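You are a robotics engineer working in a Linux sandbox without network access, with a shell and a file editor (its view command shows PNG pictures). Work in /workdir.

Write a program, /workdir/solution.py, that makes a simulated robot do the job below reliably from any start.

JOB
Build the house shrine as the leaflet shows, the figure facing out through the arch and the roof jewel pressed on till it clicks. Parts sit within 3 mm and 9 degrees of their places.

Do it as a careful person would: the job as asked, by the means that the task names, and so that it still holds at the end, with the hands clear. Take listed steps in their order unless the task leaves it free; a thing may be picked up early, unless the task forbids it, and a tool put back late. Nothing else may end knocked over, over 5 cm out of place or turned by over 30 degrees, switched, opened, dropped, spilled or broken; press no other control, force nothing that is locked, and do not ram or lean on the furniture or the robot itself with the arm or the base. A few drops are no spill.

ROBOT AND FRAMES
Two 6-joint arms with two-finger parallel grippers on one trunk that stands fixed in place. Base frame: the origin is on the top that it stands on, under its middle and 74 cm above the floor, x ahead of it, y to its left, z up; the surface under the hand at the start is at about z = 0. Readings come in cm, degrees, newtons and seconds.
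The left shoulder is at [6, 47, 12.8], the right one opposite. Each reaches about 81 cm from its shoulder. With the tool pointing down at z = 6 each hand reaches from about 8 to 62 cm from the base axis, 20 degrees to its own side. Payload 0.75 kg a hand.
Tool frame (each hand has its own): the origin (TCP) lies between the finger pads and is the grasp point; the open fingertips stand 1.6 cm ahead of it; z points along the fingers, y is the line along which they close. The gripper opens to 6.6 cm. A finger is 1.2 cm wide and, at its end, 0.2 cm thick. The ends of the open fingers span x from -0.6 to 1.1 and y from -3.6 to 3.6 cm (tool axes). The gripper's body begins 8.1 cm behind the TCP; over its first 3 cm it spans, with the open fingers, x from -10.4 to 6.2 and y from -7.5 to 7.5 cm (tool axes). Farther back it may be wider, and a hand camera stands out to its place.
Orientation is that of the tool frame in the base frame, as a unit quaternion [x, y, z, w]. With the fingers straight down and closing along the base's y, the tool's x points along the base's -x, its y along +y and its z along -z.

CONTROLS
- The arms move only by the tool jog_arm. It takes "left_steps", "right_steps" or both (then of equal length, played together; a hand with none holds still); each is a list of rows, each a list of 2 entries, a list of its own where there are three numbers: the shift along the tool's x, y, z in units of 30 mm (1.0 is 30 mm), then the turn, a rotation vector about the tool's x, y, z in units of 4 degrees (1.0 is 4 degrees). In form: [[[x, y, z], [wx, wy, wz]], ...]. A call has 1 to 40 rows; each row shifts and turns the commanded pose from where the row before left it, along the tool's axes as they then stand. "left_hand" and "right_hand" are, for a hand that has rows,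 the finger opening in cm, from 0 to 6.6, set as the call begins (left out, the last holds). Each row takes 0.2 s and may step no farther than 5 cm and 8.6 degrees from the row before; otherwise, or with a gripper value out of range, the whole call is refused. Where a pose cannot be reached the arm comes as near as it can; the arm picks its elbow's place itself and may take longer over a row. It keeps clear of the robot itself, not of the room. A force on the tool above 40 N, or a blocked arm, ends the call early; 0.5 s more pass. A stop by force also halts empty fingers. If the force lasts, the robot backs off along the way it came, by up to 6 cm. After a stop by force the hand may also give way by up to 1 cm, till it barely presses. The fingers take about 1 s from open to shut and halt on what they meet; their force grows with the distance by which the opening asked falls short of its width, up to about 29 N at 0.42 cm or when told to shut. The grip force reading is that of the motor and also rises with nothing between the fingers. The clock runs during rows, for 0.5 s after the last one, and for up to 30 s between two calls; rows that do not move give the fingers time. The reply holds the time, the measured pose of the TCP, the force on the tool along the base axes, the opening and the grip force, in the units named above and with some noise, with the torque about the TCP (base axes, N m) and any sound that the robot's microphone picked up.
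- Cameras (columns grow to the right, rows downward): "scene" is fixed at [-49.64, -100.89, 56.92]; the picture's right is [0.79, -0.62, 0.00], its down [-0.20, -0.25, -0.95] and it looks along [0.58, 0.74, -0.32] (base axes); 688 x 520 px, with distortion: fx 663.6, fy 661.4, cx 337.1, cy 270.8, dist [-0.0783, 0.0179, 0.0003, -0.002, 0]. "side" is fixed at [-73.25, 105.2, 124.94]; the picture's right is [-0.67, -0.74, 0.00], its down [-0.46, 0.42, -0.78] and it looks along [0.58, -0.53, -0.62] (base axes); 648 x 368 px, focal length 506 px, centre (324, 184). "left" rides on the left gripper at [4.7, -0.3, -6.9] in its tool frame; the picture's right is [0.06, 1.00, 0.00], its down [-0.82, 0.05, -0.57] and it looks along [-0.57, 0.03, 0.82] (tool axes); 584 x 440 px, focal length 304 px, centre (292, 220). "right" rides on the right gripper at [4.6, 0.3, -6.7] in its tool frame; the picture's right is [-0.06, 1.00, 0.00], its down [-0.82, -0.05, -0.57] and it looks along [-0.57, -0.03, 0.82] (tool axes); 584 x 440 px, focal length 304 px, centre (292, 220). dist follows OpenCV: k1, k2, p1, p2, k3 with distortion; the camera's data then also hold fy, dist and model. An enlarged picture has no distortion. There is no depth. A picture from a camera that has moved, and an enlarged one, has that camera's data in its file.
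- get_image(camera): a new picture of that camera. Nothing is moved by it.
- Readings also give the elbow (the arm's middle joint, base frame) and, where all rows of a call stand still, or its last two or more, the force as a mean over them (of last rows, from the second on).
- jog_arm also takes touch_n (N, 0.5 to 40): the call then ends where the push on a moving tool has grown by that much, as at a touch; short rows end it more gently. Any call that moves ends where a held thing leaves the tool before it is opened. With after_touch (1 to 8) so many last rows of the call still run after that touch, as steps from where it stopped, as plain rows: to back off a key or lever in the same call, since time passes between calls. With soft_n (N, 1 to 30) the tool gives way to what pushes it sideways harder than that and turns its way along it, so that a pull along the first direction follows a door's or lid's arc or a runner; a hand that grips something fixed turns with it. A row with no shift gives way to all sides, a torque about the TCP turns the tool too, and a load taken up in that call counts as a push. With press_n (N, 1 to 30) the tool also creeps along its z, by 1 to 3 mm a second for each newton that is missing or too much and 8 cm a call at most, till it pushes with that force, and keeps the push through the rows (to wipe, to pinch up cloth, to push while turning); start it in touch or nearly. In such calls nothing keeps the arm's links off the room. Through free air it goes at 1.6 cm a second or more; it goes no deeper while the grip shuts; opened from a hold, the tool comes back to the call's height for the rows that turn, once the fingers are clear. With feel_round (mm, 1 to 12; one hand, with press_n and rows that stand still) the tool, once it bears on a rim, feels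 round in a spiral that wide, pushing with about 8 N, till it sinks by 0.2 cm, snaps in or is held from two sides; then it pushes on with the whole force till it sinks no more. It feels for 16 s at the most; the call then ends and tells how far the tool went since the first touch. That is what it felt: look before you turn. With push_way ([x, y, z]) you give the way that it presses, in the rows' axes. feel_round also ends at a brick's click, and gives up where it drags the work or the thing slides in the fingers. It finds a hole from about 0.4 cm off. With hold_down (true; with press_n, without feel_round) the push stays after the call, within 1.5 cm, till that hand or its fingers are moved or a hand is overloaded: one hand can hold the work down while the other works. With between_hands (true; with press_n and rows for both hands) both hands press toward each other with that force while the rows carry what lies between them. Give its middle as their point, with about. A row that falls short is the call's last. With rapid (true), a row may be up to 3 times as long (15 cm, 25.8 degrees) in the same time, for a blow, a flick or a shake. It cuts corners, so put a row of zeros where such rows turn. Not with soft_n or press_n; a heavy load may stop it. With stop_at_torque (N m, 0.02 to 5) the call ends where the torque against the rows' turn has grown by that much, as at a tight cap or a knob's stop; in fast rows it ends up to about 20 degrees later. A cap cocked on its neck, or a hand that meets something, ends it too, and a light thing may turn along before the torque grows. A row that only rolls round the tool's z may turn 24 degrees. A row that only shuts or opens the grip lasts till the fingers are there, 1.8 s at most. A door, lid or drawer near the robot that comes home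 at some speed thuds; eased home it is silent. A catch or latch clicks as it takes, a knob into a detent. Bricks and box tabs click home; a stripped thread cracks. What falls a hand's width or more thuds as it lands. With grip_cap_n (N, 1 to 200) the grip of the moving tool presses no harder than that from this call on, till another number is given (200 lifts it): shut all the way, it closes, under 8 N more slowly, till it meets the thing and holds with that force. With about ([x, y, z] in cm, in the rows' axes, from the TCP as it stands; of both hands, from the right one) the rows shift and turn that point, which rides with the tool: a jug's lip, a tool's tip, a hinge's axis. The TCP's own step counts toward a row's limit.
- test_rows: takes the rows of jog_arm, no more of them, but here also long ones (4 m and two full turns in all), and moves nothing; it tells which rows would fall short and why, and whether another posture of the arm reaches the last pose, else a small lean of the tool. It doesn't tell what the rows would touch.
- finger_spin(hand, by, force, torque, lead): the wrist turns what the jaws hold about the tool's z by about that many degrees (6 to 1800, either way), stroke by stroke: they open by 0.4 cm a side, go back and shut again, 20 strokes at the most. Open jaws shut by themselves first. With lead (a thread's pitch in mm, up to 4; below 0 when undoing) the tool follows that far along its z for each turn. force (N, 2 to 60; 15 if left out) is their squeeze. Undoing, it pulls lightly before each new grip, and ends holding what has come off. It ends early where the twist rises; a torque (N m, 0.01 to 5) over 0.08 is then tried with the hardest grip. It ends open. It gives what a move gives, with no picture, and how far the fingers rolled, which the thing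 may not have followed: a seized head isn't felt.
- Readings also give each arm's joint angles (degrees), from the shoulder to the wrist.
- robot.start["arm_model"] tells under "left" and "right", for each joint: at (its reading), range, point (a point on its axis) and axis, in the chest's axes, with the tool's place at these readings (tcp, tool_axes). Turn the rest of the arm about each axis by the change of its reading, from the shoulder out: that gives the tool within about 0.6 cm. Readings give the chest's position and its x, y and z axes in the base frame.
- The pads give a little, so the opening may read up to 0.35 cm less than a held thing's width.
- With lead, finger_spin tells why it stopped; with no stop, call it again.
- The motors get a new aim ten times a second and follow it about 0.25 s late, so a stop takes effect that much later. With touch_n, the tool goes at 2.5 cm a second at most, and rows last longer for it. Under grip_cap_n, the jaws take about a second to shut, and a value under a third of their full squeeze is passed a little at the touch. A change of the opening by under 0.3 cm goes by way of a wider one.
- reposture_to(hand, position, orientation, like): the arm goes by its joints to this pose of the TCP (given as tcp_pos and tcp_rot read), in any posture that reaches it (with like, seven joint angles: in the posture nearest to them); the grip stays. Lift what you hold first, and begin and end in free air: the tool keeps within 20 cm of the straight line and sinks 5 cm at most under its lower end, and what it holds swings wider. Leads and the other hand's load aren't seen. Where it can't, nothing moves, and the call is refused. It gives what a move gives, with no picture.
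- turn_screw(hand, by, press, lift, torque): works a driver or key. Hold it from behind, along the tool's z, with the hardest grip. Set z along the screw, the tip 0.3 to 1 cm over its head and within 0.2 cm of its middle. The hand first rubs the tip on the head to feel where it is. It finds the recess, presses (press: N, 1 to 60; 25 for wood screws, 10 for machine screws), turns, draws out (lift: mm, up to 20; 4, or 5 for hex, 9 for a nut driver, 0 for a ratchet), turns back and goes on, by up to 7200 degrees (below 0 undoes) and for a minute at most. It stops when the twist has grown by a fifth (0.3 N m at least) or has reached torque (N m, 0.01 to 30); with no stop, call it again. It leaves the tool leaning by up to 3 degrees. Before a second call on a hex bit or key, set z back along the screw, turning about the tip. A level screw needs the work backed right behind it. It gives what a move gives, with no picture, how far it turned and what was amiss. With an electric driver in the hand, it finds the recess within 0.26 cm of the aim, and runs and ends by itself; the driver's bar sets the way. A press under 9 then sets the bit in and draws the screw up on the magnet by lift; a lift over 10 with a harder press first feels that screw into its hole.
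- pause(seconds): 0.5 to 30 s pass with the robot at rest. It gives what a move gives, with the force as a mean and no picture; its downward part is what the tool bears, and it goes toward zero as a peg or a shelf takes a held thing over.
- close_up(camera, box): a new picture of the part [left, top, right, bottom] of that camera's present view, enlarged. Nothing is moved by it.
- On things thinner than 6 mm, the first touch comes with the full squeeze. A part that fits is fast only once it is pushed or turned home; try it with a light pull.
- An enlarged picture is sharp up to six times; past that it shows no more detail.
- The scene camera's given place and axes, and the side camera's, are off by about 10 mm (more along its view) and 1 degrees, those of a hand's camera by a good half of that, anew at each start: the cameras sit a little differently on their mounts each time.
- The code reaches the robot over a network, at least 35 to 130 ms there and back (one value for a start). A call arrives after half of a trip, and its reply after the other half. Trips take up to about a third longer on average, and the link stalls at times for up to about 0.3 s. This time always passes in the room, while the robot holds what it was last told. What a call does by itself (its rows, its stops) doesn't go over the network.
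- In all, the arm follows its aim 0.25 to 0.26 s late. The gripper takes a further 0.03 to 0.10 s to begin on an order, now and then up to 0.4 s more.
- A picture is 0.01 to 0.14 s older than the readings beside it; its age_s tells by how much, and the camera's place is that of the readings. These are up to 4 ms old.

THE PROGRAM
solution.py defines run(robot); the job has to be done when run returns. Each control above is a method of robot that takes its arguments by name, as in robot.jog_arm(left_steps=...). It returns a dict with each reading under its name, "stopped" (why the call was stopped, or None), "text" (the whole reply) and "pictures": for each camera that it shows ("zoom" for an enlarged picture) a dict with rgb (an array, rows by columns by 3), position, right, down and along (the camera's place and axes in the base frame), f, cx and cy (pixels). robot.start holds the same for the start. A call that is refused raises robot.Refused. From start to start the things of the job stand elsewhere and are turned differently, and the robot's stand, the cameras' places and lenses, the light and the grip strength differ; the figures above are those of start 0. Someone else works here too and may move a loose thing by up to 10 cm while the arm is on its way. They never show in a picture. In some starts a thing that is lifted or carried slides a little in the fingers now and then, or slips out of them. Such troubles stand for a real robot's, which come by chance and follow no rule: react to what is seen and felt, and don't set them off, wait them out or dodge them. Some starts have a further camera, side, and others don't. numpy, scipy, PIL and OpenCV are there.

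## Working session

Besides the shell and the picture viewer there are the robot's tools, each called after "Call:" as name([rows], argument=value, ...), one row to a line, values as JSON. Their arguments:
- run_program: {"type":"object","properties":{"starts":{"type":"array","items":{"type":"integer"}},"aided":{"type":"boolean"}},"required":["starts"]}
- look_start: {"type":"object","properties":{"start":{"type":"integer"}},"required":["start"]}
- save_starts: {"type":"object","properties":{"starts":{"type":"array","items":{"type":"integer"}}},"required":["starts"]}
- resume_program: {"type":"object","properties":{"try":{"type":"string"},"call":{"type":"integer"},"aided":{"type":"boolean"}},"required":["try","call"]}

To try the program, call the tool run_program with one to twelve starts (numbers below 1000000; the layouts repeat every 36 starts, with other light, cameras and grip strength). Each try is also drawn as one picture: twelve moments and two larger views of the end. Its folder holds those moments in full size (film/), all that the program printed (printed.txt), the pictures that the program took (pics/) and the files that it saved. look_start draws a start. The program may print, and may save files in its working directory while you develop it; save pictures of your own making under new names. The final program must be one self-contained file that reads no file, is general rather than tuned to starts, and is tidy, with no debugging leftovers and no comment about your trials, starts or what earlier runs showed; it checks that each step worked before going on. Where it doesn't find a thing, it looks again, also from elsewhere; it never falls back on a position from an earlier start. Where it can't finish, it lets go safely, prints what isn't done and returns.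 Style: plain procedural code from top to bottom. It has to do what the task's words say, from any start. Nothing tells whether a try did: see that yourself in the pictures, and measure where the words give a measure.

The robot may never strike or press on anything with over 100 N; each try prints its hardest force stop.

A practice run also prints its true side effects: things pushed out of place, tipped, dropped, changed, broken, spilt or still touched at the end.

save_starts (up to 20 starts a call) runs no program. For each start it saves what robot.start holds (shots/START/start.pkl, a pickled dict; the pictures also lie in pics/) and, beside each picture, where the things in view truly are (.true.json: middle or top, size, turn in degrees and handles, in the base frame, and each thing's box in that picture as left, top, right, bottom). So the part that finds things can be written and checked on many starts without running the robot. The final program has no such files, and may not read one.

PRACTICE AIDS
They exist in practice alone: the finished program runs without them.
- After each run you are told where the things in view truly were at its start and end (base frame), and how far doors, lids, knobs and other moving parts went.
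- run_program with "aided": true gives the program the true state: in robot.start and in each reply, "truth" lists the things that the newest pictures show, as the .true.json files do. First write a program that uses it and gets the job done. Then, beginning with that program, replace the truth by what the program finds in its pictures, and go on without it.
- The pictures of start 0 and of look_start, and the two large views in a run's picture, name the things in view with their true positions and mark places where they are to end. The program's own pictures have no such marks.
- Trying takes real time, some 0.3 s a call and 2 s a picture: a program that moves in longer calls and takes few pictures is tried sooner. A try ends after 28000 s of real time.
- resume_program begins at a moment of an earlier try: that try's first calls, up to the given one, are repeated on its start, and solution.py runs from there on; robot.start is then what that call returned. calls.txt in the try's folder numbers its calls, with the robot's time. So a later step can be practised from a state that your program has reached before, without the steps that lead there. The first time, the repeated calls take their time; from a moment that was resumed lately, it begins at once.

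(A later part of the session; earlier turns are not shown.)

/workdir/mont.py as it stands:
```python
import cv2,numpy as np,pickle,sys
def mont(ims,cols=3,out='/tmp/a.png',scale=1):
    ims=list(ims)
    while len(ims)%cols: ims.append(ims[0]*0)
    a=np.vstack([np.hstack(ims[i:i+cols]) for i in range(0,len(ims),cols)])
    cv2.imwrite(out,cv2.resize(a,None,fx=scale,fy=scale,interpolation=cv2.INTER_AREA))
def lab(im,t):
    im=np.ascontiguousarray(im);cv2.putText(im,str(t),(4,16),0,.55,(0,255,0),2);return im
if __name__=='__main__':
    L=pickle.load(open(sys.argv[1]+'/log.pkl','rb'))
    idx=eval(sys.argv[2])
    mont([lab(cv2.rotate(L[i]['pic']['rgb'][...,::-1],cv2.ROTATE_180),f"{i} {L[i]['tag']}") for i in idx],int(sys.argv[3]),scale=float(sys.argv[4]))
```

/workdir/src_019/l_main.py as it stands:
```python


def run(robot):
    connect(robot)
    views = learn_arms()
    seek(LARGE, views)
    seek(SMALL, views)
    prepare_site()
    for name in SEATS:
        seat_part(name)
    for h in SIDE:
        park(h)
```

```bash
cd /workdir && cat src/k_build.py src/l_main.py
```

```text
# ---------------------------------------------------------------- seating the parts

POSTS = ['post 1', 'post 2', 'post 3', 'post 4']
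STORED_FLAT = list(STORED['rack'])
PANELS = {'plain': POSTS[:2], 'lattice 1': POSTS[::2], 'lattice 2': POSTS[1::2], 'arch': POSTS[2:]}
# The parts that each part stands on or in; the others stand on the base itself.
SUPPORTS = dict(PANELS, figure=['lotus'], lid=['bowl'], ceiling=POSTS, roof=['ceiling'], jewel=['roof'])
# How far a part may lie off its known place in the hand, in cm along and degrees about the tool's axes.
CARRIED, MEASURED, PUSHED = ((0.2, 0.1, 0.2), (0.7, 2.0, 0.7)), ((0.1, 0.04, 0.1), (0.4, 0.8, 0.4)), ((0.06, 0.03, 0.08), (0.3, 2.0, 0.3))


def nearest_turn(name, T, like):
    """The equivalent of a part's pose that is turned most like another."""
    turns = GRIPS[kind_of(name)].turns
    off = yaw_of(like) - yaw_of(T)
    return T @ flat(0, 0, 0, off if turns == ROUND else off - wrap(off, 360 / len(turns)))


def seat_of(name):
    """Where a part has to go, given how its supports stand."""
    seat, supports = SEATS[name], SUPPORTS.get(name, [])
    if not supports:
        return THINGS['base'] @ seat
    meant, found = [], []
    for support in supports:
        point = seat[:3, 3] + (0, 0, GRIPS[kind_of(name)].depth)
        if len(supports) > 1:
            point[:2] = SEATS[support][:2, 3] + 0.16 * (name in PANELS) * (seat - SEATS[support])[:2, 3]
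        meant.append(point)
        found.append(apply(STORED['base'][support] @ inv(SEATS[support]), point))
    meant, found = np.array(meant), np.array(found)
    a, b = ((p - p.mean(0)) @ (1, 1j, 0) for p in (meant, found))
    turn = np.degrees(np.angle(np.vdot(a, b))) if len(supports) > 1 else yaw_of(STORED['base'][supports[0]]) * (0.5 if name == 'figure' else 1)
    return THINGS['base'] @ moved(seat, np.mean(found - meant, axis=0)) @ flat(0, 0, 0, turn)


def key_points(name, T):
    """The points of a part at a pose, and of its seat, that a camera should see."""
    kind = kind_of(name)
    a, b, _, _, _ = BLOCKS[kind][0]
    ring = np.array([(i * a, j * b, 0) for i, j in CORNERS]) * (0.7 if BLOCKS[kind][0][4] else 1.05)
    top = min(BLOCKS[kind][-1][3], GRIPS[kind].tip)
    mouth = raised(THINGS['base'] @ SEATS[name], GRIPS[kind].depth + 0.1)
    return np.r_[apply(T, ring + (0, 0, 0.5)), apply(T, ring + (0, 0, top)), apply(mouth, ring)]


def skewed_look(h, points, give):
    """A picture, placed by what is known of the arm's error at the shrine; give is the share of that error that may be left."""
    view = dict(look(h, points), skew=ARM[h]['skew'], give=give)
    move_view(view, view['skew'])
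    return view


def observe(h, name, T, stay, move, give=1.0):
    """Pictures of a part at the shrine: by the other hand from where it is and from a new place, and last by the hand at the part."""
    arm, g, points = ARM[h], other(h), key_points(name, T)
    centre, size = points.mean(0), norm(np.ptp(points, axis=0))
    frame = np.r_[points + (2.5, 2.5, 1.5), points - (2.5, 2.5, 2.5), points + (2.5, -2.5, 0), points - (2.5, -2.5, 0)]
    views = [skewed_look(g, frame, give)] if stay else []
    if move:
        if ARM[g]['gap'] < WIDE - 0.5:
            set_gap(g, WIDE, 2)
        hand, depth = hand_balls(GRIPS[kind_of(name)].opening, arm['held']), T[2, 3] - (THINGS['base'] @ SEATS[name])[2, 3]
        spare = np.concatenate([np.concatenate(arm_balls(h, inverse(h, raised(arm['tool'], z)), hand)) for z in (-depth, -depth / 2, 3)])
        ways = [camera(g)['T'][:3, 3] - centre] + [arm['tool'][:3, 0]] * (name in STORED_FLAT) if stay else [arm['tool'][:3, 1]]
        face(g, points, far=(14 + 0.5 * size, 22 + 0.7 * size), rise=(10, 35) if name in ('ceiling', 'roof') else (22, 48), skip=[name],
             unlike=[centre + direction * (1, 1, 0) for direction in ways], spare=spare)
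        ARM[g]['skew'] = np.eye(4)
        views.append(skewed_look(g, frame, max(give, 1.0)))
    for view in views:
        then = forward(h, view['partner'])
        view.update(drift=then @ inv(arm['tool']), hand=view['hand'] + [(fingers(arm['gap']), arm['skew'] @ then)])
    return views + [dict(skewed_look(h, frame, give), drift=np.eye(4))]


def anchor(view, name, guess, pivot, others):
    """Move a view so that it shows the shrine where that is noted. Gives the camera as a body that may give about the pivot."""
    base, shift, turn = THINGS['base'], 0.3 * view['give'], 0.5 * view['give']
    found = locate([view], whole('base', [name]), base, spread(shift, turn, lever=pivot - base[:3, 3]), others + [(SHAPES[kind_of(name)], guess)])
    view['anchored'] = found['share'] > 0.5
    M = base @ inv(found['T']) if view['anchored'] else np.eye(4)
    move_view(view, M)
    return dict(body(None, pose(pivot), spread(shift, turn)), T=M @ pose(pivot))


def support_body(views, name, scene):
    """A support as a body to be fitted. A post stands upright in its hole, or leans outward where the views clearly show that."""
    doubt, found = spread(0.05, (0.8, 0.8, 2.0)), []
    if name not in POSTS:
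        return body(SHAPES[kind_of(name)], flat(*THINGS[name][:3, 3], yaw_of(THINGS[name])), doubt)
    i, j = CORNERS[POSTS.index(name)]
    foot = THINGS['base'] @ raised(SEATS[name], 1)
    for axis, degrees in [('x', 0)] + [(axis, sign * lean) for axis, sign in (('x', -j), ('y', i)) for lean in (3.5, 5.5, 7.5)]:
        found.append(body(SHAPES['post'], foot @ pose(R=rot(axis, degrees)) @ flat(0, 0, -1, yaw_of(STORED['base'][name])), doubt))
        fit([view for view in views if view['anchored']], found[-1:], scene)
        if found[0]['share'] > 0.7 or found[0]['counts'][:, 1].sum() < 40:
            break
    best = max(found, key=lambda b: b['share'])
    return best if best['share'] > max(0.7, found[0]['share'] + 0.15) else found[0]


def leaning():
    return [post for post in POSTS if post in STORED['base'] and lean_of(STORED['base'][post]) > 2.8]


def gauge(name, views, guess, doubt, held, least, yaws=(0,)):
    """Measure a part at the shrine together with its supports and the errors of the arms. Gives its pose, or None where less than
    the least share of its edges is found."""
    base, model, supports = THINGS['base'], SHAPES[kind_of(name)], SUPPORTS.get(name, [])
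    others, pivot = beside(base, ['base', name] + list(STORED['base'])), key_points(name, guess)[-4:].mean(0)
    cameras = [anchor(view, name, guess, pivot, others) for view in views]
    keep = [n for n, view in enumerate(views) if view['anchored'] or held and view is views[-1]]
    if len(keep) < 1 + held:
        return None
    views, cameras = [views[n] for n in keep], [cameras[n] for n in keep]
    ride = cameras[-1]['T'] @ pose(-pivot) if held else np.eye(4)
    wider = doubt + spread(0.12 * views[-1]['give'], 0.2)
    part = recognise(views, model, ride @ guess, wider, yaws, others + [(whole('base', [name]), base)])
    part.update(guess=guess if len(yaws) == 1 else inv(ride) @ part['T'], doubt=doubt, held=held)
    bodies = [part, body(whole('base', [name] + supports), base, spread(0.005, 0.02))]
    bodies += [support_body(views, s, others + [(model, part['T']), (whole('base', [name, s]), base)]) for s in supports]
    fit(views, bodies, others, cameras, (9, 6, 4, 3, 2.5) if name in PANELS else (6, 4, 3, 2.5))
    if part['share'] < least:
        return None
    for support, b in zip(supports, bodies[2:]):
        STORED['base'][support] = nearest_turn(support, inv(base) @ b['T'], SEATS[support])
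    for view, b in zip(views, cameras):
        ARM[view['arm']]['skew'] = b['T'] @ pose(-pivot) @ view['skew']
    put('base', base)
    return part['T']


def measure_held(h, stay, move, doubt, give, least=0.45, yaws=(0,)):
    """Find how the held part lies in the hand, and how the hand stands to the shrine. Tells whether the part was seen."""
    arm, name = ARM[h], ARM[h]['held'][0]
    views = observe(h, name, held_pose(h), stay, move, give)
    tool, T = arm['skew'] @ arm['tool'], held_pose(h)
    T = gauge(name, views, T, spread(*doubt, tool[:3, :3], apply(tool, PINCH) - T[:3, 3]), True, least, yaws)
    if T is not None:
        arm['held'] = (name, inv(arm['skew'] @ arm['tool']) @ T)
    return T is not None


def goal_of(h, seat):
    """The tool's pose, as it is read, when the held part sits in the seat."""
    name, inside = ARM[h]['held']
    return inv(ARM[h]['skew']) @ nearest_turn(name, seat, held_pose(h)) @ inv(inside)


def misfit(name, T):
    """How far a part's pose is off its seat: sideways, upward (cm) and turned (degrees)."""
    seat = seat_of(name)
    off = between(seat, nearest_turn(name, T, seat))
    return norm(off[:2]), off[2], np.degrees(norm(off[3:]))


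def line_up(h, roving):
    """Measure the held part over its seat and learn the stroke that will take it in; a roving partner looks from two new places.
    Gives the seat."""
    name = ARM[h]['held'][0]
    depth, yaws = GRIPS[kind_of(name)].depth, dict(lotus=(-30, -15, 0, 15, 30), figure=(-20, 0, 20)).get(name, [0])
    if not any(measure_held(h, n > 0 or not roving, n > 0 or roving, [np.multiply(d, 1 + n) for d in CARRIED], 1 + n / 2, yaws=yaws) for n in range(3)):
        raise Trouble('the %s is not seen at the shrine' % name)
    if leaning():
        raise Trouble('the %s leans' % leaning()[0])
    goal = goal_of(h, seat_of(name))
    poise(h, raised(goal, depth - 0.3), ARM[h]['held'][1][:3, 3], 2.4)
    for _ in range(3):
        stroke(h, goal, depth + 1.0)
    if not (measure_held(h, True, roving, MEASURED, 0.4, yaws=[yaw / 2 for yaw in yaws]) or measure_held(h, True, True, CARRIED, 1.0, 0.35, yaws)):
        raise Trouble('the %s is not seen over its seat' % name)
    stroke(h, goal_of(h, seat_of(name)), depth + 0.7)
    return seat_of(name)


def feed_panel(h, seat):
    """Feed a panel down its grooves. Tells whether both have taken it: one that has missed turns in the fingers or pushes a post aside."""
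    name, inside = ARM[h]['held']
    for _ in range(10):
        if not (measure_held(h, True, False, PUSHED, 0.3, 0.35) or measure_held(h, True, True, PUSHED, 1.0, 0.3)):
            return False
        goal, tops = goal_of(h, seat), [apply(THINGS[post], (0, 0, 13)) for post in PANELS[name]]
        height, twist = height_over(h, goal), np.degrees(between(inside, ARM[h]['held'][1])[4])
        if abs(twist) > 1.6 or (norm(tops[0] - tops[1]) - 9) * height / 12 > 0.22:
            return False
        if height < 9.6:
            glide(h, goal, 0.7)
            return True
        if height > 11.72:
            moves = bear_down(h, goal, height - 0.2, 0.22) < height - 0.08
        elif height > 11.2:
            moves = bear_down(h, goal, height - 0.7, 0.35) < height - 0.48
        else:
            moves = glide(h, goal, 8.7) < 9.5
        if not moves:
            return False
    return False


def click_home(h):
    """Press the held jewel on, a little harder each time, till it clicks."""
    for force in (6, 9, 12):
        if not LINK['clicked']:
            press(h, force)


def insert(h, seat):
    """Lower the lined-up part into its seat. Tells whether it can be let go there."""
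    name = ARM[h]['held'][0]
    depth = GRIPS[kind_of(name)].depth
    start = depth + (0.6 if name in PANELS else 0.35)
    stroke(h, goal_of(h, seat), start, [start - z for z in (0.0, 0.2, 0.35, 0.5, 0.7)])
    if name in PANELS and not feed_panel(h, seat):
        return False
    bear_down(h, goal_of(h, seat), -0.2)
    if LINK['clicked']:
        return True
    measure_held(h, True, False, PUSHED, 0.4, 0.35)
    side, up, _ = misfit(name, held_pose(h))
    if name in PANELS:
        return True
    if side > 0.35 or up > depth - 0.27:
        return False
    if name == 'jewel':
        click_home(h)
        return True
    if up > 0.2:
        press(h, 6)
    return misfit(name, held_pose(h))[1] < 0.35


def right_post(post):
    """Push a leaning post back with the shut fingers of a free hand, till it stands up."""
    outward = unit(THINGS[post][:3, 2] * (1, 1, 0))
    start = moved(THINGS['base'] @ SEATS[post], 4.4 * outward)
    _, h, hold = choose_grip('prod', start, LIFT, {**THINGS, 'prod': start})
    if h and hover(h, start @ hold, GRIPS['prod'].opening) and sight(h, post):
        upright = THINGS['base'] @ SEATS[post]
        goal, space = moved(upright, 4.4 * outward) @ hold, obstacles(h, things={post: upright}, partner=False)
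        if lower_hand(h, goal):
            for push in np.arange(0.4, 4.5, 0.4):
                if clearance(h, ARM[h]['q'], hand_balls(ARM[h]['gap']), space)[0] > 0.45:
                    sink(h, moved(goal, -push * outward), [0.0])
        lift_hand(h, LIFT)
    STORED['base'][post] = SEATS[post]
    put('base', level(THINGS['base']))


def set_in(h):
    """Take the held part to the shrine, and try till it is in its seat."""
    name = ARM[h]['held'][0]
    for post in leaning():
        right_post(post)
    kind, seat = kind_of(name), seat_of(name)
    away = unit((seat - THINGS['base'] @ SEATS['halo'])[:3, 3] * (1, 1, 0)) * (kind in ('lotus', 'figure', 'post'))
    carry(h, seat, seat_rise(name), away + (0, 0, GRIPS[kind].depth + 2.8))
    for attempt in range(10):
        seat = line_up(h, attempt % 2 == 0)
        if insert(h, seat):
            return
        lift_hand(h, GRIPS[kind].depth + 2.0 - height_over(h, goal_of(h, seat)))
    raise Trouble('the %s does not go into its seat' % name)


def confirm(h, name):
    """Look at a part that has been let go, and note how it stands on the shrine. Tells whether it is in its seat."""
    guess = nearest_turn(name, seat_of(name), THINGS[name])
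    for n in range(3):
        T = gauge(name, observe(h, name, guess, True, n > 0), guess, spread(0.12 * (1 + n), 1.5 * (1 + n)), False, 0.5 - 0.1 * n)
        if T is not None and (n == 2 or np.all(np.less(misfit(name, T), (0.3, 0.3, 8)))):
            base = THINGS['base']
            STORED['base'][name] = nearest_turn(name, inv(base) @ T, SEATS[name])
            put('base', level(nudge(base, sum(between(base, inv(ARM[g]['skew']) @ base) for g in SIDE) / 4)))
            return np.all(np.less(misfit(name, THINGS[name]), (0.35, 0.35, 9))) and not leaning()
    LOST[name] = THINGS.pop(name)[:3, 3]
    return False


def fetch(name):
    """Take a part up from wherever it is. Gives the hand."""
    find_lost()
    seat, rise, on_shrine = seat_of(name), seat_rise(name), name in STORED['base']
    if name in SMALL and not on_shrine and choose_grip(name, seat, rise, THINGS)[0] > 7:
        shift_aside(name, THINGS['base'])
    h = grasp(name, seat, rise)
    lift_hand(h, rise if on_shrine else LIFT)
    return h


def seat_part(name):
    """Put a part in its place on the shrine."""
    for attempt in range(4):
        try:
            if attempt:
                if holder():
                    draw_up(holder())
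                look_after_base()
            h = holder() or fetch(name)
            set_in(h)
            release(h)
            seated = confirm(h, name)
            if LINK['clicked'] if name == 'jewel' else seated:
                return
        except Trouble as trouble:
            print(trouble)
    raise Trouble('the %s is not in its seat' % name)


# ---------------------------------------------------------------- the job

FAILURES = (Trouble, ArithmeticError, LookupError, ValueError, cv2.error)


def let_go(h):
    """Lower what a hand still holds onto whatever is under it, and open the fingers."""
    if ARM[h]['held']:
        name, inside = ARM[h]['held']
        goal = raised(ARM[h]['tool'], -held_pose(h)[2, 3])
        poise(h, ARM[h]['tool'], inside[:3, 3], 0.0)
        glide(h, goal, 0.0)
        release(h)


def run(robot):
    connect(robot)
    done = []
    try:
        views = learn_arms()
        seek(LARGE, views)
        seek(SMALL, views)
        prepare_site()
        for name in SEATS:
            seat_part(name)
            done.append(name)
    except FAILURES + (robot.Refused,) as failure:
        print('Stopped:', failure)
    for step, h in product((put_back, let_go, park), SIDE):
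        try:
            step(h)
        except FAILURES + (robot.Refused,) as failure:
            print('While clearing the hands:', failure)
    left = [name for name in SEATS if name not in done]
    print('Not done: ' + ', '.join(left) if left else 'The shrine is built, and the jewel has clicked.')
```

```bash
cd /workdir && cat exp/log.py && cat plan.py && cat build.sh tr.sh
```

```text
# ---- development logging (not part of the final program)
import os, resource, pickle, time, traceback, zlib
np.set_printoptions(precision=2, suppress=True, linewidth=200)
DEV = dict(calls=0, n=0, out=None)
DEG = np.array([1, 1, 1, 57.296, 57.296, 57.296])
_print = print


def print(*a):
    if DEV['out'] is None:
        DEV['out'] = open('trace.txt', 'a')
    _print('%6.1f #%d' % (LINK['reply']['time_s'], DEV['calls']), *a, file=DEV['out'], flush=True)
    if 'MOCK' in globals():
        _print('%6.1f' % LINK['reply']['time_s'], *a, flush=True)


class Counted:
    def __init__(s, robot):
        s.r, s.start, s.Refused = robot, robot.start, robot.Refused

    def __getattr__(s, k):
        def f(**a):
            r = getattr(s.r, k)(**a)
            DEV['calls'] += 1
            extra = [l for l in r['text'].split('\n') if not l.startswith(('left_', 'right_', 'chest', 'time_s'))]
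            if k == 'jog_arm' and (r['stopped'] or any('sound' in l or 'hear' in l or 'click' in l or 'thud' in l for l in extra)):
                print('   !!', (r['stopped'] or '')[:90], [l for l in extra if 'heard' in l])
                DEV['score'] += '!' if r['stopped'] else '~'
            if k == 'jog_arm' and 'out of reach' in r['text']:
                print('   ?? short', [l[:200] for l in extra if 'out of reach' in l], [np.round(ARM[h]['q']) for h in SIDE])
                DEV['score'] += '?'
            return r
        return f


def slim(v):
    return {k: (cv2.imencode('.jpg', x, [1, 93, cv2.IMWRITE_JPEG_SAMPLING_FACTOR, cv2.IMWRITE_JPEG_SAMPLING_FACTOR_444])[1] if k == 'img' else x)
            for k, x in v.items() if k not in ('layers', 'hand')}


def state():
    return dict(ARM=ARM, SHOULDER=SHOULDER, THINGS=THINGS, STORED=STORED, ROOM=ROOM, SEEN=SEEN, LOST=LOST, calls=DEV['calls'])


def checkpoint(tag):
    pickle.dump(state(), open('state_%s.pkl' % tag.replace(' ', ''), 'wb'))
    if 'MOCK' in globals():
        pickle.dump(MOCK.__dict__, open('mock_%s.pkl' % tag.replace(' ', ''), 'wb'))
    print('CHECKPOINT', tag, 'cpu %.0f' % time.process_time())


def load_state(path):
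    S = pickle.load(open(path, 'rb'))
    for h in SIDE:
        ARM[h].update(S['ARM'][h])
        SHOULDER[h][:] = S['SHOULDER'][h]
    for k in ('THINGS', 'STORED', 'ROOM', 'SEEN', 'LOST'):
        globals()[k].clear()
        globals()[k].update(S[k])
    DEV['calls'] = S['calls']


def record(kind, **data):
    DEV['n'] += 1
    os.makedirs('rec', exist_ok=True)
    pickle.dump(dict(data, kind=kind), open('rec/%03d_%s_%s.pkl' % (DEV['n'], kind, data.get('name', '').replace(' ', '')), 'wb'))
    return DEV['n']


def wrapped(name):
    def put_in(f):
        inner = globals()[name]
        globals()[name] = lambda *a, **k: f(inner, *a, **k)
    return put_in


def miss_of(h, goal):
    point, tool = ARM[h]['stance']['point'], ARM[h]['tool']
    R = THINGS['base'][:3, :3] if 'base' in THINGS else np.eye(3)
    return np.r_[(apply(tool, point) - apply(goal, point)) @ R, np.degrees(between(goal, tool)[3:]) @ R]


@wrapped('gauge')
def _(inner, name, views, guess, doubt, held, least, yaws=(0,)):
    before, vs, seen = pickle.dumps(state()), [dict(slim(v), hands=[T for _, T in v['hand']]) for v in views], {}
    old = globals()['fit']

    def spy(views, bodies, *a):
        C = old(views, bodies, *a)
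        seen.update(part=bodies[0], C=C, views=views, bodies=bodies)
        return C
    globals()['fit'] = spy
    T = inner(name, views, guess, doubt, held, least, yaws)
    globals()['fit'] = old
    n = record('gauge', name=name, views=vs, guess=guess, doubt=doubt, yaws=yaws, held=held, least=least, state=before, T=T)
    part, marks = seen['part'], ''.join('+' if v.get('anchored') else '-' for v in views)
    if len(seen['bodies']) > 1:
        B, seat = inv(THINGS['base']), seat_of(name)
        off = between(B @ seat, B @ nearest_turn(name, part['T'], seat)) * DEG
        tops = [apply(B @ THINGS[s], (0, 0, 13))[:2] - SEATS[s][:2, 3] for s in PANELS.get(name, [])]
        print('  gauge', n, name, marks, 'OK' if T is not None else 'LOW', '%.2f' % part['share'], np.round(part['counts'][:, 0] / np.maximum(part['counts'][:, 1], 1), 2),
              'moved', between(B @ guess, B @ part['T']) * DEG, 'off', off, 'sd', np.sqrt(np.diag(seen['C'])[:3]) * 10, *tops)
    else:
        print('  gauge', n, name, 'FAILED', marks)
    return T


@wrapped('examine')
def _(inner, name, T):
    before = pickle.dumps(state())
    old = globals()['recognise']

    def spy(views, *a):
        b = old(views, *a)
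        print('  examined', name, np.round(b['T'][:3, 3], 2), round(yaw_of(b['T']), 1), len(views), 'share %.2f suits %.2f' % (b['share'], b['suits']))
        return b
    globals()['recognise'] = spy
    try:
        views, found = inner(name, T)
    finally:
        globals()['recognise'] = old
    record('examine', name=name, views=[slim(v) for v in views], guess=T, T=found, state=before)
    return views, found


@wrapped('peaks')
def _(inner, cells, name, *a):
    score, T = inner(cells, name, *a)
    if a:
        print(name, 'peak %.2f' % score, T[:2, 3])
    return score, T


@wrapped('sight')
def _(inner, h, name):
    owner = owner_of(name)
    T, before, seen = THINGS[owner], pickle.dumps(state()), {}
    old = globals()['locate']

    def spy(views, *a):
        seen.update(view=slim(views[0]), found=old(views, *a))
        return seen['found']
    globals()['locate'] = spy
    there = inner(h, name)
    globals()['locate'] = old
    n = record('sight', name=name, h=h, views=[seen['view']], state=before, T=seen['found']['T'])
    print('  sight', n, name, h, there, 'share %.2f suits %.2f' % (seen['found']['share'], seen['found']['suits']), between(T, seen['found']['T']) * DEG)
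    return there


@wrapped('poise')
def _(inner, h, goal, point, height):
    calls = DEV['calls']
    inner(h, goal, point, height)
    print('  poise', DEV['calls'] - calls, miss_of(h, goal), 'q', np.round(ARM[h]['q']))


@wrapped('sink')
def _(inner, h, goal, heights, *a, **k):
    height = inner(h, goal, heights, *a, **k)
    m = miss_of(h, goal)
    print('    sink %.2f: %.2f' % (heights[-1], height), m[[0, 1, 3, 4, 5]], 'fz', LINK['reply'][h + '_ft_force'][2])
    return height


@wrapped('press')
def _(inner, h, force):
    before = apply(ARM[h]['tool'], ARM[h]['stance']['point'])
    inner(h, force)
    print('    press', force, apply(ARM[h]['tool'], ARM[h]['stance']['point']) - before, LINK['reply'][h + '_ft_force'], LINK['clicked'])


for _name in ('insert', 'feed_panel', 'confirm'):
    @wrapped(_name)
    def _(inner, *a, _name=_name):
        result = inner(*a)
        print('  >>', _name, result)
        DEV['score'] += dict(insert='.x', feed_panel=('', 'f'), confirm=('', 'C'))[_name][not result]
        return result


@wrapped('grasp')
def _(inner, name, target, rise):
    h = inner(name, target, rise)
    print('  grasped', name, h, 'gap', ARM[h]['gap'], LINK['reply'][h + '_gripper_force'], 'tilt %.0f' % (180 - lean_of(ARM[h]['tool'])))
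    return h


@wrapped('right_post')
def _(inner, post):
    print('  righting', post, apply(STORED['base'][post], (0, 0, 13))[:2] - SEATS[post][:2, 3])
    DEV['score'] += 'R'
    inner(post)


@wrapped('building_site')
def _(inner):
    site, blockers = inner()
    print('site', THINGS['base'][:2, 3], round(yaw_of(THINGS['base'])), '->', site[:2, 3], round(yaw_of(site)), blockers)
    return site, blockers


@wrapped('seat_part')
def _(inner, name):
    if DEV.get('parts') and kind_of(name) not in DEV['parts'] or name in STORED['base']:
        return
    if LINK['reply']['time_s'] > DEV['limit']:
        raise Trouble('time limit')
    print('=====', name)
    DEV['score'] += ' ' + name[:2]
    try:
        inner(name)
    except Exception:
        print(traceback.format_exc())
        raise
    checkpoint(name)
    if name == DEV.get('last'):
        raise Trouble('last part')


@wrapped('prepare_site')
def _(inner):
    if not STORED['base']:
        checkpoint('survey')
        inner()
        checkpoint('site')


@wrapped('connect')
def _(inner, robot):
    if DEV.get('resume'):
        LINK['robot'], LINK['reply'] = robot, robot.start
    else:
        inner(robot)


@wrapped('learn_arms')
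def _(inner):
    if not DEV.get('resume'):
        return inner()
    load_state(DEV['resume'])
    take_in(LINK['robot'].start)
    return []


@wrapped('run')
def _(inner, robot):
    DEV.update(score='', limit=DEV.get('limit', 3000))
    tag = os.environ.get('FROM')
    if tag:
        MOCK.__dict__.update(pickle.load(open('mock_%s.pkl' % tag.replace(' ', ''), 'rb')))
        MOCK.cpu = 0
        MOCK.start.update(MOCK.reply())
        DEV.update(resume='state_%s.pkl' % tag.replace(' ', ''), last=os.environ.get('TO'))
    inner(Counted(robot))
    _print('built', len(STORED['base']), LINK['clicked'], DEV['score'], 'cpu %.0f' % time.process_time(), 'MB', resource.getrusage(0).ru_maxrss // 1024)
"""planning-only rehearsal: python plan.py LAYOUT..."""
import sys,time,traceback
import dev
from layouts import *
G=dev.__dict__
OUT=[]
rng=np.random.default_rng(0)
def note(*a): OUT.append(' '.join(str(x) for x in a))
def play_(h,commands,rest=2,**o):
    arm=ARM[h]
    for q in commands:
        tr,ft=body_room(forward(h,q))
        if slack(h,q)<-4 and q[2]>20: note('LIMIT',h,np.round(q))
        if ft<-.5: W['foot']=min(W.get('foot',0),round(float(ft),1))
        arm.update(q=np.array(q),command=np.array(q),tool=forward(h,q))
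    if h+'_hand' in o: arm['gap']=o[h+'_hand'] or GRIPS[kind_of(W['name'])].width-.1
    W['t']+=.2*(len(commands)+rest)+.6
    return True
G['play']=play_;G['BAND'][:]=0;G['DRAG'][:]=0
G['sight']=lambda h,name:True
G['skewed_look']=lambda h,points,give:dict(partner=ARM[other(h)]['q'].copy(),hand=[])
def gauge_(name,views,guess,doubt,held,least,yaws=(0,)):
    if held: return guess
    return nudge(guess,rng.normal(size=6)*(.04,.04,.03,.008,.008,.008))
G['gauge']=gauge_
G['look']=lambda h,p=None:dict(T=camera(h)['T'])
def examine_(name,T):
    if not watch(bounds(name,T,1.),far=(30,45),rise=(50,75),skip=[name]+list(STORED.get(name,{}))): note('NOWATCH',name)
    return [],nudge(T,rng.normal(size=6)*(.3,.3,0,0,0,.02))
G['examine']=examine_
def press_(h,f): LINK['clicked']=ARM[h]['held'][0]=='jewel'
G['press']=press_
def feed_(h,seat): glide(h,goal_of(h,seat),.7);return True
G['feed_panel']=feed_
if os.environ.get('FAST'):
    def observe_(h,name,T,stay,move,give=1.): return []
    G['observe']=observe_
def wrap_(name,f):
    inner=G[name];G[name]=lambda *a,**k:f(inner,*a,**k)
def face_(inner,h,*a,**k):
    r=inner(h,*a,**k)
    if not r: note('noface',W.get('name'),h)
    return r
wrap_('face',face_)
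def go_(inner,h,*a,**k):
    r=inner(h,*a,**k)
    if not r: note('nogo',W.get('name'),h,len(a))
    return r
wrap_('go',go_)
def grasp_(inner,name,target,rise):
    W['name']=name;c=choose_grip(name,target,rise,THINGS)[0]
    if c>4: note('cost',name,round(c,1))
    h=inner(name,target,rise);ft=body_room(ARM[h]['tool'])[1]
    if ft<.5: note('foot',name,round(ft,1))
    return h
wrap_('grasp',grasp_)
def aside_(inner,name,site):
    r=inner(name,site);note('aside' if r else 'NOASIDE',name);return r
wrap_('shift_aside',aside_)
def site_(inner,*a):
    r=inner(*a);note('site',np.round(r[0][:2,3]),round(wrap(yaw_of(r[0])-yaw_of(THINGS['base']))));return r
wrap_('building_site',site_)
G['print']=lambda *a:note('PRINT',*a)
for arg in sys.argv[1:]:
    s=int(arg);layout(s%36);rng=np.random.default_rng(s);W=dict(t=0);OUT.clear();LINK['clicked']=False;LOST.clear();t0=time.process_time()
    for h in SIDE: ARM[h].update(offset=rng.normal(size=6)*(.8,.3,.4,2.5,1.5,2),skew=np.eye(4))
    if s>=36:
        for n in SMALL+['base','roof','ceiling','rack','holder']: put(n,nudge(THINGS[n],rng.normal(size=6)*(.25,.25,0,0,0,.01)))
    try:
        prepare_site()
        for name in SEATS: seat_part(name)
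    except Exception as e: note('FAILED',repr(e),*([] if isinstance(e,Trouble) else [traceback.format_exc()]))
    print(s,'t %d cpu %d'%(W['t'],time.process_time()-t0),W.get('foot',''),'|','; '.join(OUT),flush=True)
#!/bin/bash
cd /workdir; cat src/*.py $@ > solution.py; python -m py_compile solution.py && wc -l solution.py
#!/bin/bash
# tr.sh RUN [from-pattern] : compact trace
sed -n "/${2:-.}/,\$p" runs/$1/trace.txt | grep -v "sink\|poise\|CHECKP\|^  File\|^    \S\|^  *[~^]\|^$" | sed 's/ sd \[[^]]*\]//; s/  */ /g' | cut -c1-${3:-190}
```

```bash
cd /workdir && cat mock.py dev.py && ls runs | tail -30
```

```text
"""kinematic stand-in for the robot: python mock.py LAYOUT [exp]"""
import sys,time,types,numpy as np,cv2
import layouts as W
from layouts import *
rng=np.random.default_rng(5)
class Mock:
    class Refused(Exception): pass
    def __init__(s,n):
        layout(n);s.T={k:T.copy() for k,T in THINGS.items()};s.t=0;s.calls=0;s.pics=0;s.cpu=0
        for k in s.T:
            if k!='leaflet': s.T[k]=flat(*s.T[k][:2,3],0,yaw_of(s.T[k]))
        for o,parts in STORED0.items():
            for k,P in parts.items(): s.T[k]=s.T[o]@P
        s.a={}
        for h in SIDE:
            T=pose((33,12*SIDE[h],23),aim(0));q=inverse(h,T)
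            s.a[h]=dict(q=q,cmd=T,gap=6.6,held=None,off=rng.normal(size=6)*(.4,.5,.5,1.5,2,2),mount=nudge(MOUNT0[h],rng.normal(size=6)*(.2,.2,.4,.005,.005,.005)))
        s.worst={}
        s.start=dict(s.reply(),pictures={h:s.picture(h) for h in SIDE})
    def tool(s,h): return forward(h,s.a[h]['q']+s.a[h]['off'])
    def reply(s,stopped=None,text=''):
        r=dict(stopped=stopped,text=text,time_s=round(s.t,1))
        for h,a in s.a.items():
            T=forward(h,a['q']);r.update({h+'_tcp_pos':np.round(T[:3,3],2).tolist(),h+'_tcp_rot':np.round(Rotation.from_matrix(T[:3,:3]).as_quat(),3).tolist(),h+'_finger_gap':a['gap'],h+'_gripper_force':0,h+'_ft_force':[0,0,0]})
        return r
    def seat(s,name,P):
        L=inv(s.T['base'])@P
        return min([S for n,S in SEATS.items() if kind_of(n)==kind_of(name)],key=lambda S:norm((S-L)[:2,3]),default=pose((0,0,99)))
    def floor(s,name,P):
        if name=='base': return 0
        L=inv(s.T['base'])@P
        if abs(L[0,3])>7.5 or abs(L[1,3])>9.8: return 0
        S=s.seat(name,P);d=GRIPS[kind_of(name)].depth
        if norm(L[:2,3]-S[:2,3])>1.5: return 0
        off=(L-S)[:2,3]
        if name in PANELS: off=np.array([max(abs((inv(S)@L@pose((x,0,0)))[1,3]) for x in (-3.8,3.8))*2,(inv(S)@L)[0,3]*.7])
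        return S[2,3] if norm(off)<.15 or P[2,3]<S[2,3]+d-.15 else S[2,3]+d
    def jog_arm(s,**k):
        t0=time.process_time();s.calls+=1;text=''
        for h,a in s.a.items():
            rows=k.get(h+'_steps')
            if not rows: continue
            assert len(rows)<=40
            if h+'_hand' in k:
                g=k[h+'_hand'];T=s.tool(h)
                if g==0 and not a['held']:
                    a['gap']=0.
                    for n,P in s.T.items():
                        G=GRIPS.get(kind_of(n))
                        if G:
                            p=apply(inv(P)@T,PINCH)-(0,2.7*(n=='base'),G.tip)
                            if norm(p)<1.0:
                                print('   [mock] grasp',n,np.round(p,2));y=apply(inv(T)@P,(0,2.7*(n=='base'),G.tip))[1]
                                a['held']=(n,pose((0,-y,0))@inv(T)@P);a['gap']=G.width-.1
                elif g>0:
                    if a['held']:
                        n=a['held'][0];P=s.T[n];a['held']=None;S=s.T['base']@s.seat(n,P)
                        if norm(P[:3,3]-S[:3,3])<2:
                            print('   [mock] release',n,np.round(between(S,nearest_turn(n,P,S))*DEG,2));s.T[n]=flat(*S[:3,3],yaw_of(P))
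                        else: print('   [mock] put down',n,np.round(P[:3,3],2));s.T[n]=level(P)
                    a['gap']=g
            for sh,tu in rows:
                if norm(sh)*3>5 or norm(tu)*4>8.6: raise s.Refused(f'row too long {sh} {tu}')
                a['cmd']=a['cmd']@pose(np.array(sh)*3,from_vec(np.radians(np.array(tu)*4)))
                c=inverse(h,a['cmd'])
                if norm(between(forward(h,c),a['cmd']))>.05: print('   [mock] UNREACHABLE');a['cmd']=forward(h,c)
                band=np.array([.2,.6,.5,.2,.3,.15])*(1+.12*rng.normal(size=6))
                a['q']=c+np.clip(a['q']-c,-band,band);s.t+=.2
                if a['held']:
                    n,I=a['held'];P=s.tool(h)@I;f=s.floor(n,P)
                    if n=='jewel' and f>15 and P[2,3]<f-.2: text='heard: snap'
                    if P[2,3]<f: a['q']=inverse(h,raised(s.tool(h),f-P[2,3]))-a['off']
                    s.T[n]=s.tool(h)@I
                o=other(h);ARM[o].update(q=s.a[o]['q']+s.a[o]['off'],gap=s.a[o]['gap'],held=s.a[o]['held'])
                c=clearance(h,a['q']+a['off'],hand_balls(a['gap']),obstacles(h,[a['held'][0]] if a['held'] else [],s.T))[0]
                if c<-.05 and s.worst.get(s.calls,0)>c:
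                    s.worst[s.calls]=c;f,l=arm_balls(h,a['q']+a['off'],hand_balls(a['gap']));B=np.r_[f,l[7:]]
                    print('   [mock] near',round(c,2),np.round(s.tool(h)[:3,3],1),[(n,int(np.argmin(d)),len(f),round(d.min(),1)) for n in s.T for d in [box_distance(B[:,:3],obstacles(h,things={n:s.T[n]},partner=False))-B[:,3]] if d.min()<0],round(ball_distance(B,obstacles(h)['balls']),1))
            if s.calls in s.worst: print('   [mock] COLLISION',h,s.calls,round(s.worst[s.calls],2),np.round(s.tool(h)[:3,3],1))
        s.t+=.6;s.cpu+=time.process_time()-t0
        return s.reply(text=text)
    def picture(s,h,box=None):
        t0=time.process_time();s.pics+=1
        f,c=304.,np.array([292.,220.])
        if box is not None:
            k=584/(box[2]-box[0]);f*=k;c=(c-box[:2])*k
        v=dict(T=s.tool(h)@s.a[h]['mount'],f=f,c=c)
        d=rays(v,np.stack(np.meshgrid(np.arange(584)+.5,np.arange(440)+.5),-1)).astype(np.float32)
        depth=np.full((440,584),1e3,np.float32);img=np.zeros((440,584,3),np.float32)+COLOURS['table']
        for model,T in [(SHAPES[kind_of(n)],T) for n,T in s.T.items()]+[(fingers(a['gap']),s.tool(g)) for g,a in s.a.items()]:
            eye=apply(inv(T),v['T'][:3,3])
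            for piece in model:
                P=apply(T,piece['points'])
                if ((P-v['T'][:3,3])@v['T'][:3,2]).max()<.5: continue
                uv=project(v,P);(x0,y0),(x1,y1)=np.clip([uv.min(0),uv.max(0)+1],0,(584,440)).astype(int)
                if x1<=x0 or y1<=y0: continue
                N=piece['planes'][:,:3]@T[:3,:3].T;rate=d[y0:y1,x0:x1]@N.T.astype(np.float32)
                t=np.float32(-(piece['planes'][:,:3]@eye+piece['planes'][:,3]))/np.where(abs(rate)<1e-9,1e-9,rate)
                en=np.where(rate<0,t,-1e9);first=en.max(2)
                hit=(first<np.where(rate>=0,t,1e9).min(2))&(first>0)&(first<depth[y0:y1,x0:x1])
                depth[y0:y1,x0:x1][hit]=first[hit]
                img[y0:y1,x0:x1][hit]=np.outer(.85+.2*N[en.argmax(2)[hit]]@np.array([.5,.3,.8]),COLOURS[piece['stuff']])
        img=np.clip(cv2.GaussianBlur(img,(0,0),.8)+rng.normal(size=img.shape)*2,0,255).astype(np.uint8)
        R=forward(h,s.a[h]['q'])@MOUNT0[h];s.cpu+=time.process_time()-t0
        return dict(rgb=img,position=R[:3,3],right=R[:3,0],down=R[:3,1],along=R[:3,2],f=f,cx=c[0],cy=c[1])
    def get_image(s,camera): s.calls+=1;return dict(s.reply(),pictures={camera:s.picture(camera)})
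    def close_up(s,camera,box): s.calls+=1;return dict(s.reply(),pictures={'zoom':s.picture(camera,np.array(box))})
if __name__=='__main__':
    n=int(sys.argv[1]);M=Mock(n);G={'MOCK':M}
    for f in sorted(glob.glob('/workdir/src/*.py'))+sys.argv[2:]: exec(compile(open(f).read(),f,'exec'),G)
    os.makedirs(f'/tmp/mock_start{n}',exist_ok=True);os.chdir(f'/tmp/mock_start{n}')
    try: G['run'](M)
    finally: print('sim',M.t,'calls',M.calls,'pics',M.pics,'cpu',time.process_time()-M.cpu,'mock cpu',M.cpu)
import pickle,glob,os,json
def load(names):
    for n in names: exec(compile(open(f'/workdir/src/{n}.py').read(),n,'exec'),globals())
load([os.path.basename(f)[:-3] for f in sorted(glob.glob('/workdir/src/*.py'))])
from mont import mont,lab
np.set_printoptions(precision=2,suppress=True,linewidth=170)
def white(im):
    a=im[:200].reshape(-1,3).astype(np.float32);k=(a.max(1)-a.min(1)<.25*a.mean(1))&(a.mean(1)>60)&(a.mean(1)<200)
    return np.median(a[k],0) if k.sum()>500 else np.float32([125,122,116])
def mkview(p,hand=(),w=None):
    R=np.c_[p['right'],p['down'],p['along']];U,_,V=np.linalg.svd(R)
    return dict(T=pose(p['position'],U@V),f=p['f'],c=np.array([p['cx'],p['cy']]),img=p['rgb'],layers={},hand=list(hand),white=white(p['rgb']) if w is None else w)
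def draw(view,model,T,others=(),im=None,col=(0,255,0),k=1,spacing=4):
    if im is None: im=cv2.resize(view['img'][...,::-1],None,fx=k,fy=k,interpolation=cv2.INTER_CUBIC)
    m=outline(view,model,T,list(others)+view['hand'],spacing)
    for u in project(view,apply(T,m['points']))*k-.5:
        if 0<=u[0]<im.shape[1]-1 and 0<=u[1]<im.shape[0]-1: im[int(round(u[1])),int(round(u[0]))]=col
    return im
def fit_dims(build,P,free,views,poses,reaches=(8,5,3,2.5,2),prior=None,others=None,sig=.5):
    "joint fit of dimensions and one pose per view"
    P=dict(P);P0=dict(P);poses=list(poses);G=list(poses);prior=spread(2,8) if prior is None else prior
    nf=len(free)
    for reach in reaches:
        M=build(P);dM=[build({**P,k:P[k]+1e-3}) for k in free]
        n=nf+6*len(views);H=np.zeros((n,n));g=np.zeros(n);info=[]
        for i,k in enumerate(free): H[i,i]+=1/sig**2; g[i]+=(P0[k]-P[k])/sig**2
        for v,view in enumerate(views):
            T=poses[v];m=outline(view,M,T,view['hand']+(others(v,T) if others else []),4);tg,w=match(view,m,T,reach)
            pts=apply(T,m['points']);miss=np.sum((tg-project(view,pts))*m['across'],1)
            Jp=pixel_rates(view,pts,m['across'],T[:3,3])
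            J=np.zeros((len(miss),n));J[:,nf+6*v:nf+6*v+6]=Jp
            for i,Mi in enumerate(dM):
                p=np.array([Mi[s[0]]['points'][s[1]]*(1-t)+Mi[s[0]]['points'][s[2]]*t for s,t in zip(m['source'],m['t'])])
                J[:,i]=np.sum(((p-m['points'])/1e-3)@T[:3,:3].T*Jp[:,:3],1)
            ww=w/(1+(miss/(.4*reach))**2)**2/4
            H+=J.T@(J*ww[:,None]);g+=J.T@(ww*miss)
            s=slice(nf+6*v,nf+6*v+6);H[s,s]+=prior;g[s]+=prior@between(T,G[v])
            info.append(round(float(np.mean(w*(abs(miss)<1.5))),2))
        x=np.linalg.solve(H,g)
        for i,k in enumerate(free): P[k]+=x[i]
        poses=[nudge(T,x[nf+6*v:nf+6*v+6]) for v,T in enumerate(poses)]
    sd=np.sqrt(np.diag(np.linalg.inv(H)))
    print({k:f'{P[k]:.3f}({sd[i]:.3f})' for i,k in enumerate(free)},info)
    return P,poses
def pnp(view,obj,pix):
    K=np.array([[view['f'],0,view['c'][0]],[0,view['f'],view['c'][1]],[0,0,1]])
    ok,r,t=cv2.solvePnP(np.array(obj,float),np.array(pix,float),K,None,flags=cv2.SOLVEPNP_SQPNP)
    return view['T']@pose(t.ravel(),from_vec(r.ravel()))
def search2d(view,model,T,radius=40,others=()):
    m=outline(view,model,T,list(others)+view['hand']);at=project(view,apply(T,m['points']))
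    off,raw=edge_strength(view,m,at,radius*1.45);raw=raw/(raw+.05)
    g=np.arange(-radius,radius+1,2.);S=np.stack(np.meshgrid(g,g),-1).reshape(-1,2)
    k=np.clip(np.round((S@m['across'].T-off[0])/(off[1]-off[0])).astype(int),0,len(off)-1)
    s=S[raw[np.arange(len(at)),k].mean(1).argmax()]
    c=apply(T,m['points']).mean(0);r=from_vec(np.cross(unit(c-view['T'][:3,3]),unit(rays(view,project(view,c)+s))))
    e=view['T'][:3,3];return pose(e-r@e,r)@T
def fit_dims2(build,P,free,groups,poses,prior,reaches=(8,5,3,2.5,2),sig=.5,guess=None,others=None):
    "groups: list of lists of views sharing one pose; build(P,view)"
    P=dict(P);P0=dict(P);poses=list(poses);G=list(guess or poses);nf=len(free)
    for reach in reaches:
        n=nf+6*len(groups);H=np.zeros((n,n));g=np.zeros(n);info=[]
        for i,k in enumerate(free): H[i,i]+=1/sig**2; g[i]+=(P0[k]-P[k])/sig**2
        for v,grp in enumerate(groups):
            T=poses[v];s=slice(nf+6*v,nf+6*v+6);H[s,s]+=prior;g[s]+=prior@between(T,G[v]);sh=[]
            for view in grp:
                M=build(P,view);dM=[build({**P,k:P[k]+1e-3},view) for k in free]
                m=outline(view,M,T,view['hand']+(others(view,T) if others else []),4)
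                if len(m['t'])<3: continue
                tg,w=match(view,m,T,reach)
                pts=apply(T,m['points']);miss=np.sum((tg-project(view,pts))*m['across'],1)
                Jp=pixel_rates(view,pts,m['across'],T[:3,3])
                J=np.zeros((len(miss),n));J[:,s]=Jp
                for i,Mi in enumerate(dM):
                    p=np.array([Mi[s_[0]]['points'][s_[1]]*(1-t)+Mi[s_[0]]['points'][s_[2]]*t for s_,t in zip(m['source'],m['t'])])
                    J[:,i]=np.sum(((p-m['points'])/1e-3)@T[:3,:3].T*Jp[:,:3],1)
                ww=w/(1+(miss/(.4*reach))**2)**2/4
                H+=J.T@(J*ww[:,None]);g+=J.T@(ww*miss);sh.append(np.mean(w*(abs(miss)<1.5)))
            info.append(round(float(np.mean(sh)),2))
        x=np.linalg.solve(H,g)
        for i,k in enumerate(free): P[k]+=x[i]
        poses=[nudge(T,x[nf+6*v:nf+6*v+6]) for v,T in enumerate(poses)]
    sd=np.sqrt(np.diag(np.linalg.inv(H)))
    print(' '.join(f'{k}={P[k]:.3f}({sd[i]:.3f})' for i,k in enumerate(free)),info)
    return P,poses
def readT(r,h): return pose(r[h+'_tcp_pos'],Rotation.from_quat(r[h+'_tcp_rot']).as_matrix())
DEG=np.array([1,1,1,57.296,57.296,57.296])
MOUNT0={h:pose((4.7,-0.28*s,-6.85),Rotation.from_euler('ZYZ',[176.55*s,35.1,-90],degrees=True).as_matrix()) for h,s in SIDE.items()}
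def fit_mount(ls,h):
    "ls: log entries; returns camera pose in tool frame"
    T=None
    vs=[]
    for l in ls:
        v=mkview(l['pic']);v['T']=np.eye(4);v['img']=v['img'][:265];vs.append((v,l['r'][h+'_finger_gap']))
    F=[solid(apply(inv(MOUNT0[h]),p['points']),'black',False) for p in fingers(vs[0][1],False)]
    T,s,_=locate([v for v,g in vs],F,np.eye(4),spread((.4,.4,.8),.5))
    return MOUNT0[h]@inv(T),s
def restore(path):
    "load a log of e6 kind: sets ARM/SHOULDER/THINGS, returns log with usable views"
    L=pickle.load(open(path if path.endswith('.pkl') else path+'/log.pkl','rb'))
    for h in SIDE: ARM[h].update(L['ARM'][h]); SHOULDER[h][:]=L['SHOULDER'][h]
    THINGS.clear(); THINGS.update(L['THINGS'])
    for k in ('views','close'):
        for v in L.get(k) or []:
            v['layers']={}; v['hand']=[(fingers(v['gap']),forward(v['arm'],v['read']+ARM[v['arm']]['offset']))]
    return L
_LOGS={}
def closeup(s,i,run='015'):
    "view i of a start, and the pose of its part"
    if (s,run) not in _LOGS: _LOGS[s,run]=restore(f'runs/{run}_start{s}')
    L=_LOGS[s,run];v=L['close'][i]
    for h in SIDE: ARM[h].update(L['ARM'][h]); SHOULDER[h][:]=L['SHOULDER'][h]
    if 'P' not in v:
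        if v['held']:
            tool=forward(other(v['arm']),v['partner']);v['P']=tool@v['held'][1];v['hand']=v['hand']+[(fingers(v['pgap']),tool)]
        elif v['own']: v['P']=v['hand'][0][1]@v['own'][1]
        else: v['P']=L['THINGS'].get(v['name'],v['T0'])
    return v,v['P']
def rect(v,T,w,z0,z1,k=80,axis=None,off=0,step=.5):
    e=apply(inv(T),v['T'][:3,3]);n=unit(e*(1,1,0)) if axis is None else np.array(axis,float)*np.sign(np.dot(axis,e));u=np.cross((0,0,1),n)
    X,Z=np.meshgrid(np.arange(-w,w,1/k)+.5/k,np.arange(z1,z0,-1/k)-.5/k)
    im=sample(v['img'][...,::-1].copy(),project(v,apply(T,X[...,None]*u+Z[...,None]*np.array([0,0,1])+n*off)))
    im=np.uint8(255*(im/255.)**.75);g=im.copy()
    for x in np.arange(-np.floor(w),w,step): cv2.line(g,(int((x+w)*k),0),(int((x+w)*k),im.shape[0]),(0,255,0) if abs(x-round(x))<.01 else (255,200,0))
    for z in np.arange(np.ceil(z0),z1,step):
        cv2.line(g,(0,int((z1-z)*k)),(im.shape[1],int((z1-z)*k)),(0,255,0) if abs(z-round(z))<.01 else (255,200,0))
    im=cv2.addWeighted(im,.65,g,.35,0)
    for z in np.arange(np.ceil(z0),z1): cv2.putText(im,'%d'%z,(2,int((z1-z)*k)-2),0,.45,(255,255,255))
    cv2.putText(im,'el%d'%np.degrees(np.arcsin(unit(e-(0,0,(z0+z1)/2))[2])),(im.shape[1]-60,14),0,.5,(0,0,255),2)
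    return im
def row(ims,out='/tmp/a.png',width=1900):
    rows,cur=[],[]
    for im in ims:
        if cur and sum(i.shape[1]+4 for i in cur)+im.shape[1]>width: rows.append(cur);cur=[]
        cur.append(im)
    rows.append(cur);R=[]
    for r in rows:
        H=max(i.shape[0] for i in r);a=np.hstack([cv2.copyMakeBorder(i,0,H-i.shape[0]+4,0,4,0) for i in r]);R.append(cv2.copyMakeBorder(a,0,0,0,max(0,width+4-a.shape[1]),0)[:,:width+4])
    cv2.imwrite(out,np.vstack(R))
def shrink(v,P,scale=30):
    k=min(1,scale*norm(P[:3,3]-v['T'][:3,3])/v['f'])
    return dict(v,img=cv2.resize(v['img'],None,fx=k,fy=k,interpolation=cv2.INTER_AREA),f=v['f']*k,c=v['c']*k,layers={})
def rec(run,n):
    "load a recorded gauge/sight: restores the state, returns the record with usable views"
    R=pickle.load(open(glob.glob(f'/workdir/runs/{run}/rec/{n:03d}_*')[0],'rb'));S=pickle.loads(R['state'])
    for h in SIDE: ARM[h].update(S['ARM'][h]); SHOULDER[h][:]=S['SHOULDER'][h]
    for k in ('THINGS','STORED','ROOM'): globals()[k].clear(); globals()[k].update(S[k])
    for v in R['views']:
        v['img']=cv2.imdecode(v['img'],1);v['layers']={}
        if 'hands' in v: v['hand']=[(fingers(g),T) for g,T in zip((v['gap'],ARM[other(v['arm'])]['gap']),v['hands'])]
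        else: v['hand']=[(fingers(v['gap']),forward(v['arm'],v['read']+ARM[v['arm']]['offset']))]
    return R
def regauge(run,n,k=1,marks=True):
    "replay a record; gives the record, the pose and pictures with the fitted outlines"
    R=rec(run,n);ims=[];name=R['name'];M=SHAPES[kind_of(name)]
    if R['kind']!='gauge':
        o=owner_of(name);T=R['T'] if R['T'] is not None else R['guess']
        return R,T,[draw(v,whole(o),T,k=k) for v in R['views']]
    T=gauge(name,R['views'],R['guess'],R['doubt'],R['held'],R['least'],R['yaws'])
    for v in R['views']:
        sh=(whole('base',[name]),THINGS['base']);P=R['guess'] if T is None else T;P=v['drift']@P if R['held'] else P
        if not marks: ims.append(cv2.resize(v['img'][...,::-1],None,fx=k,fy=k,interpolation=cv2.INTER_CUBIC));continue
        im=draw(v,*sh,[(M,P)],col=(255,255,0),k=k);ims.append(draw(v,M,P,[sh],im=im,k=k))
    return R,T,ims
def state_of(run,tag):
    S=pickle.load(open(f'/workdir/runs/{run}/state_{tag}.pkl','rb'))
    for h in SIDE: ARM[h].update(S['ARM'][h]); SHOULDER[h][:]=S['SHOULDER'][h]
    for k in ('THINGS','STORED','ROOM','SEEN','LOST'): globals()[k].clear(); globals()[k].update(S[k])
    return S
025_start1008
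025_start1009
025_start1011
025_start1012
025_start1014
025_start1016
025_start1017
026_start0
027_start0
028_start0
029_start1046
029_start1049
029_start1051
029_start1054
029_start1057
029_start1058
029_start1063
029_start1071
030_start1057
031_start1057
032_start1057
033_start1057
034_start2027
034_start2031
034_start2035
034_start2036
034_start2039
034_start2042
034_start2046
034_start2049
```

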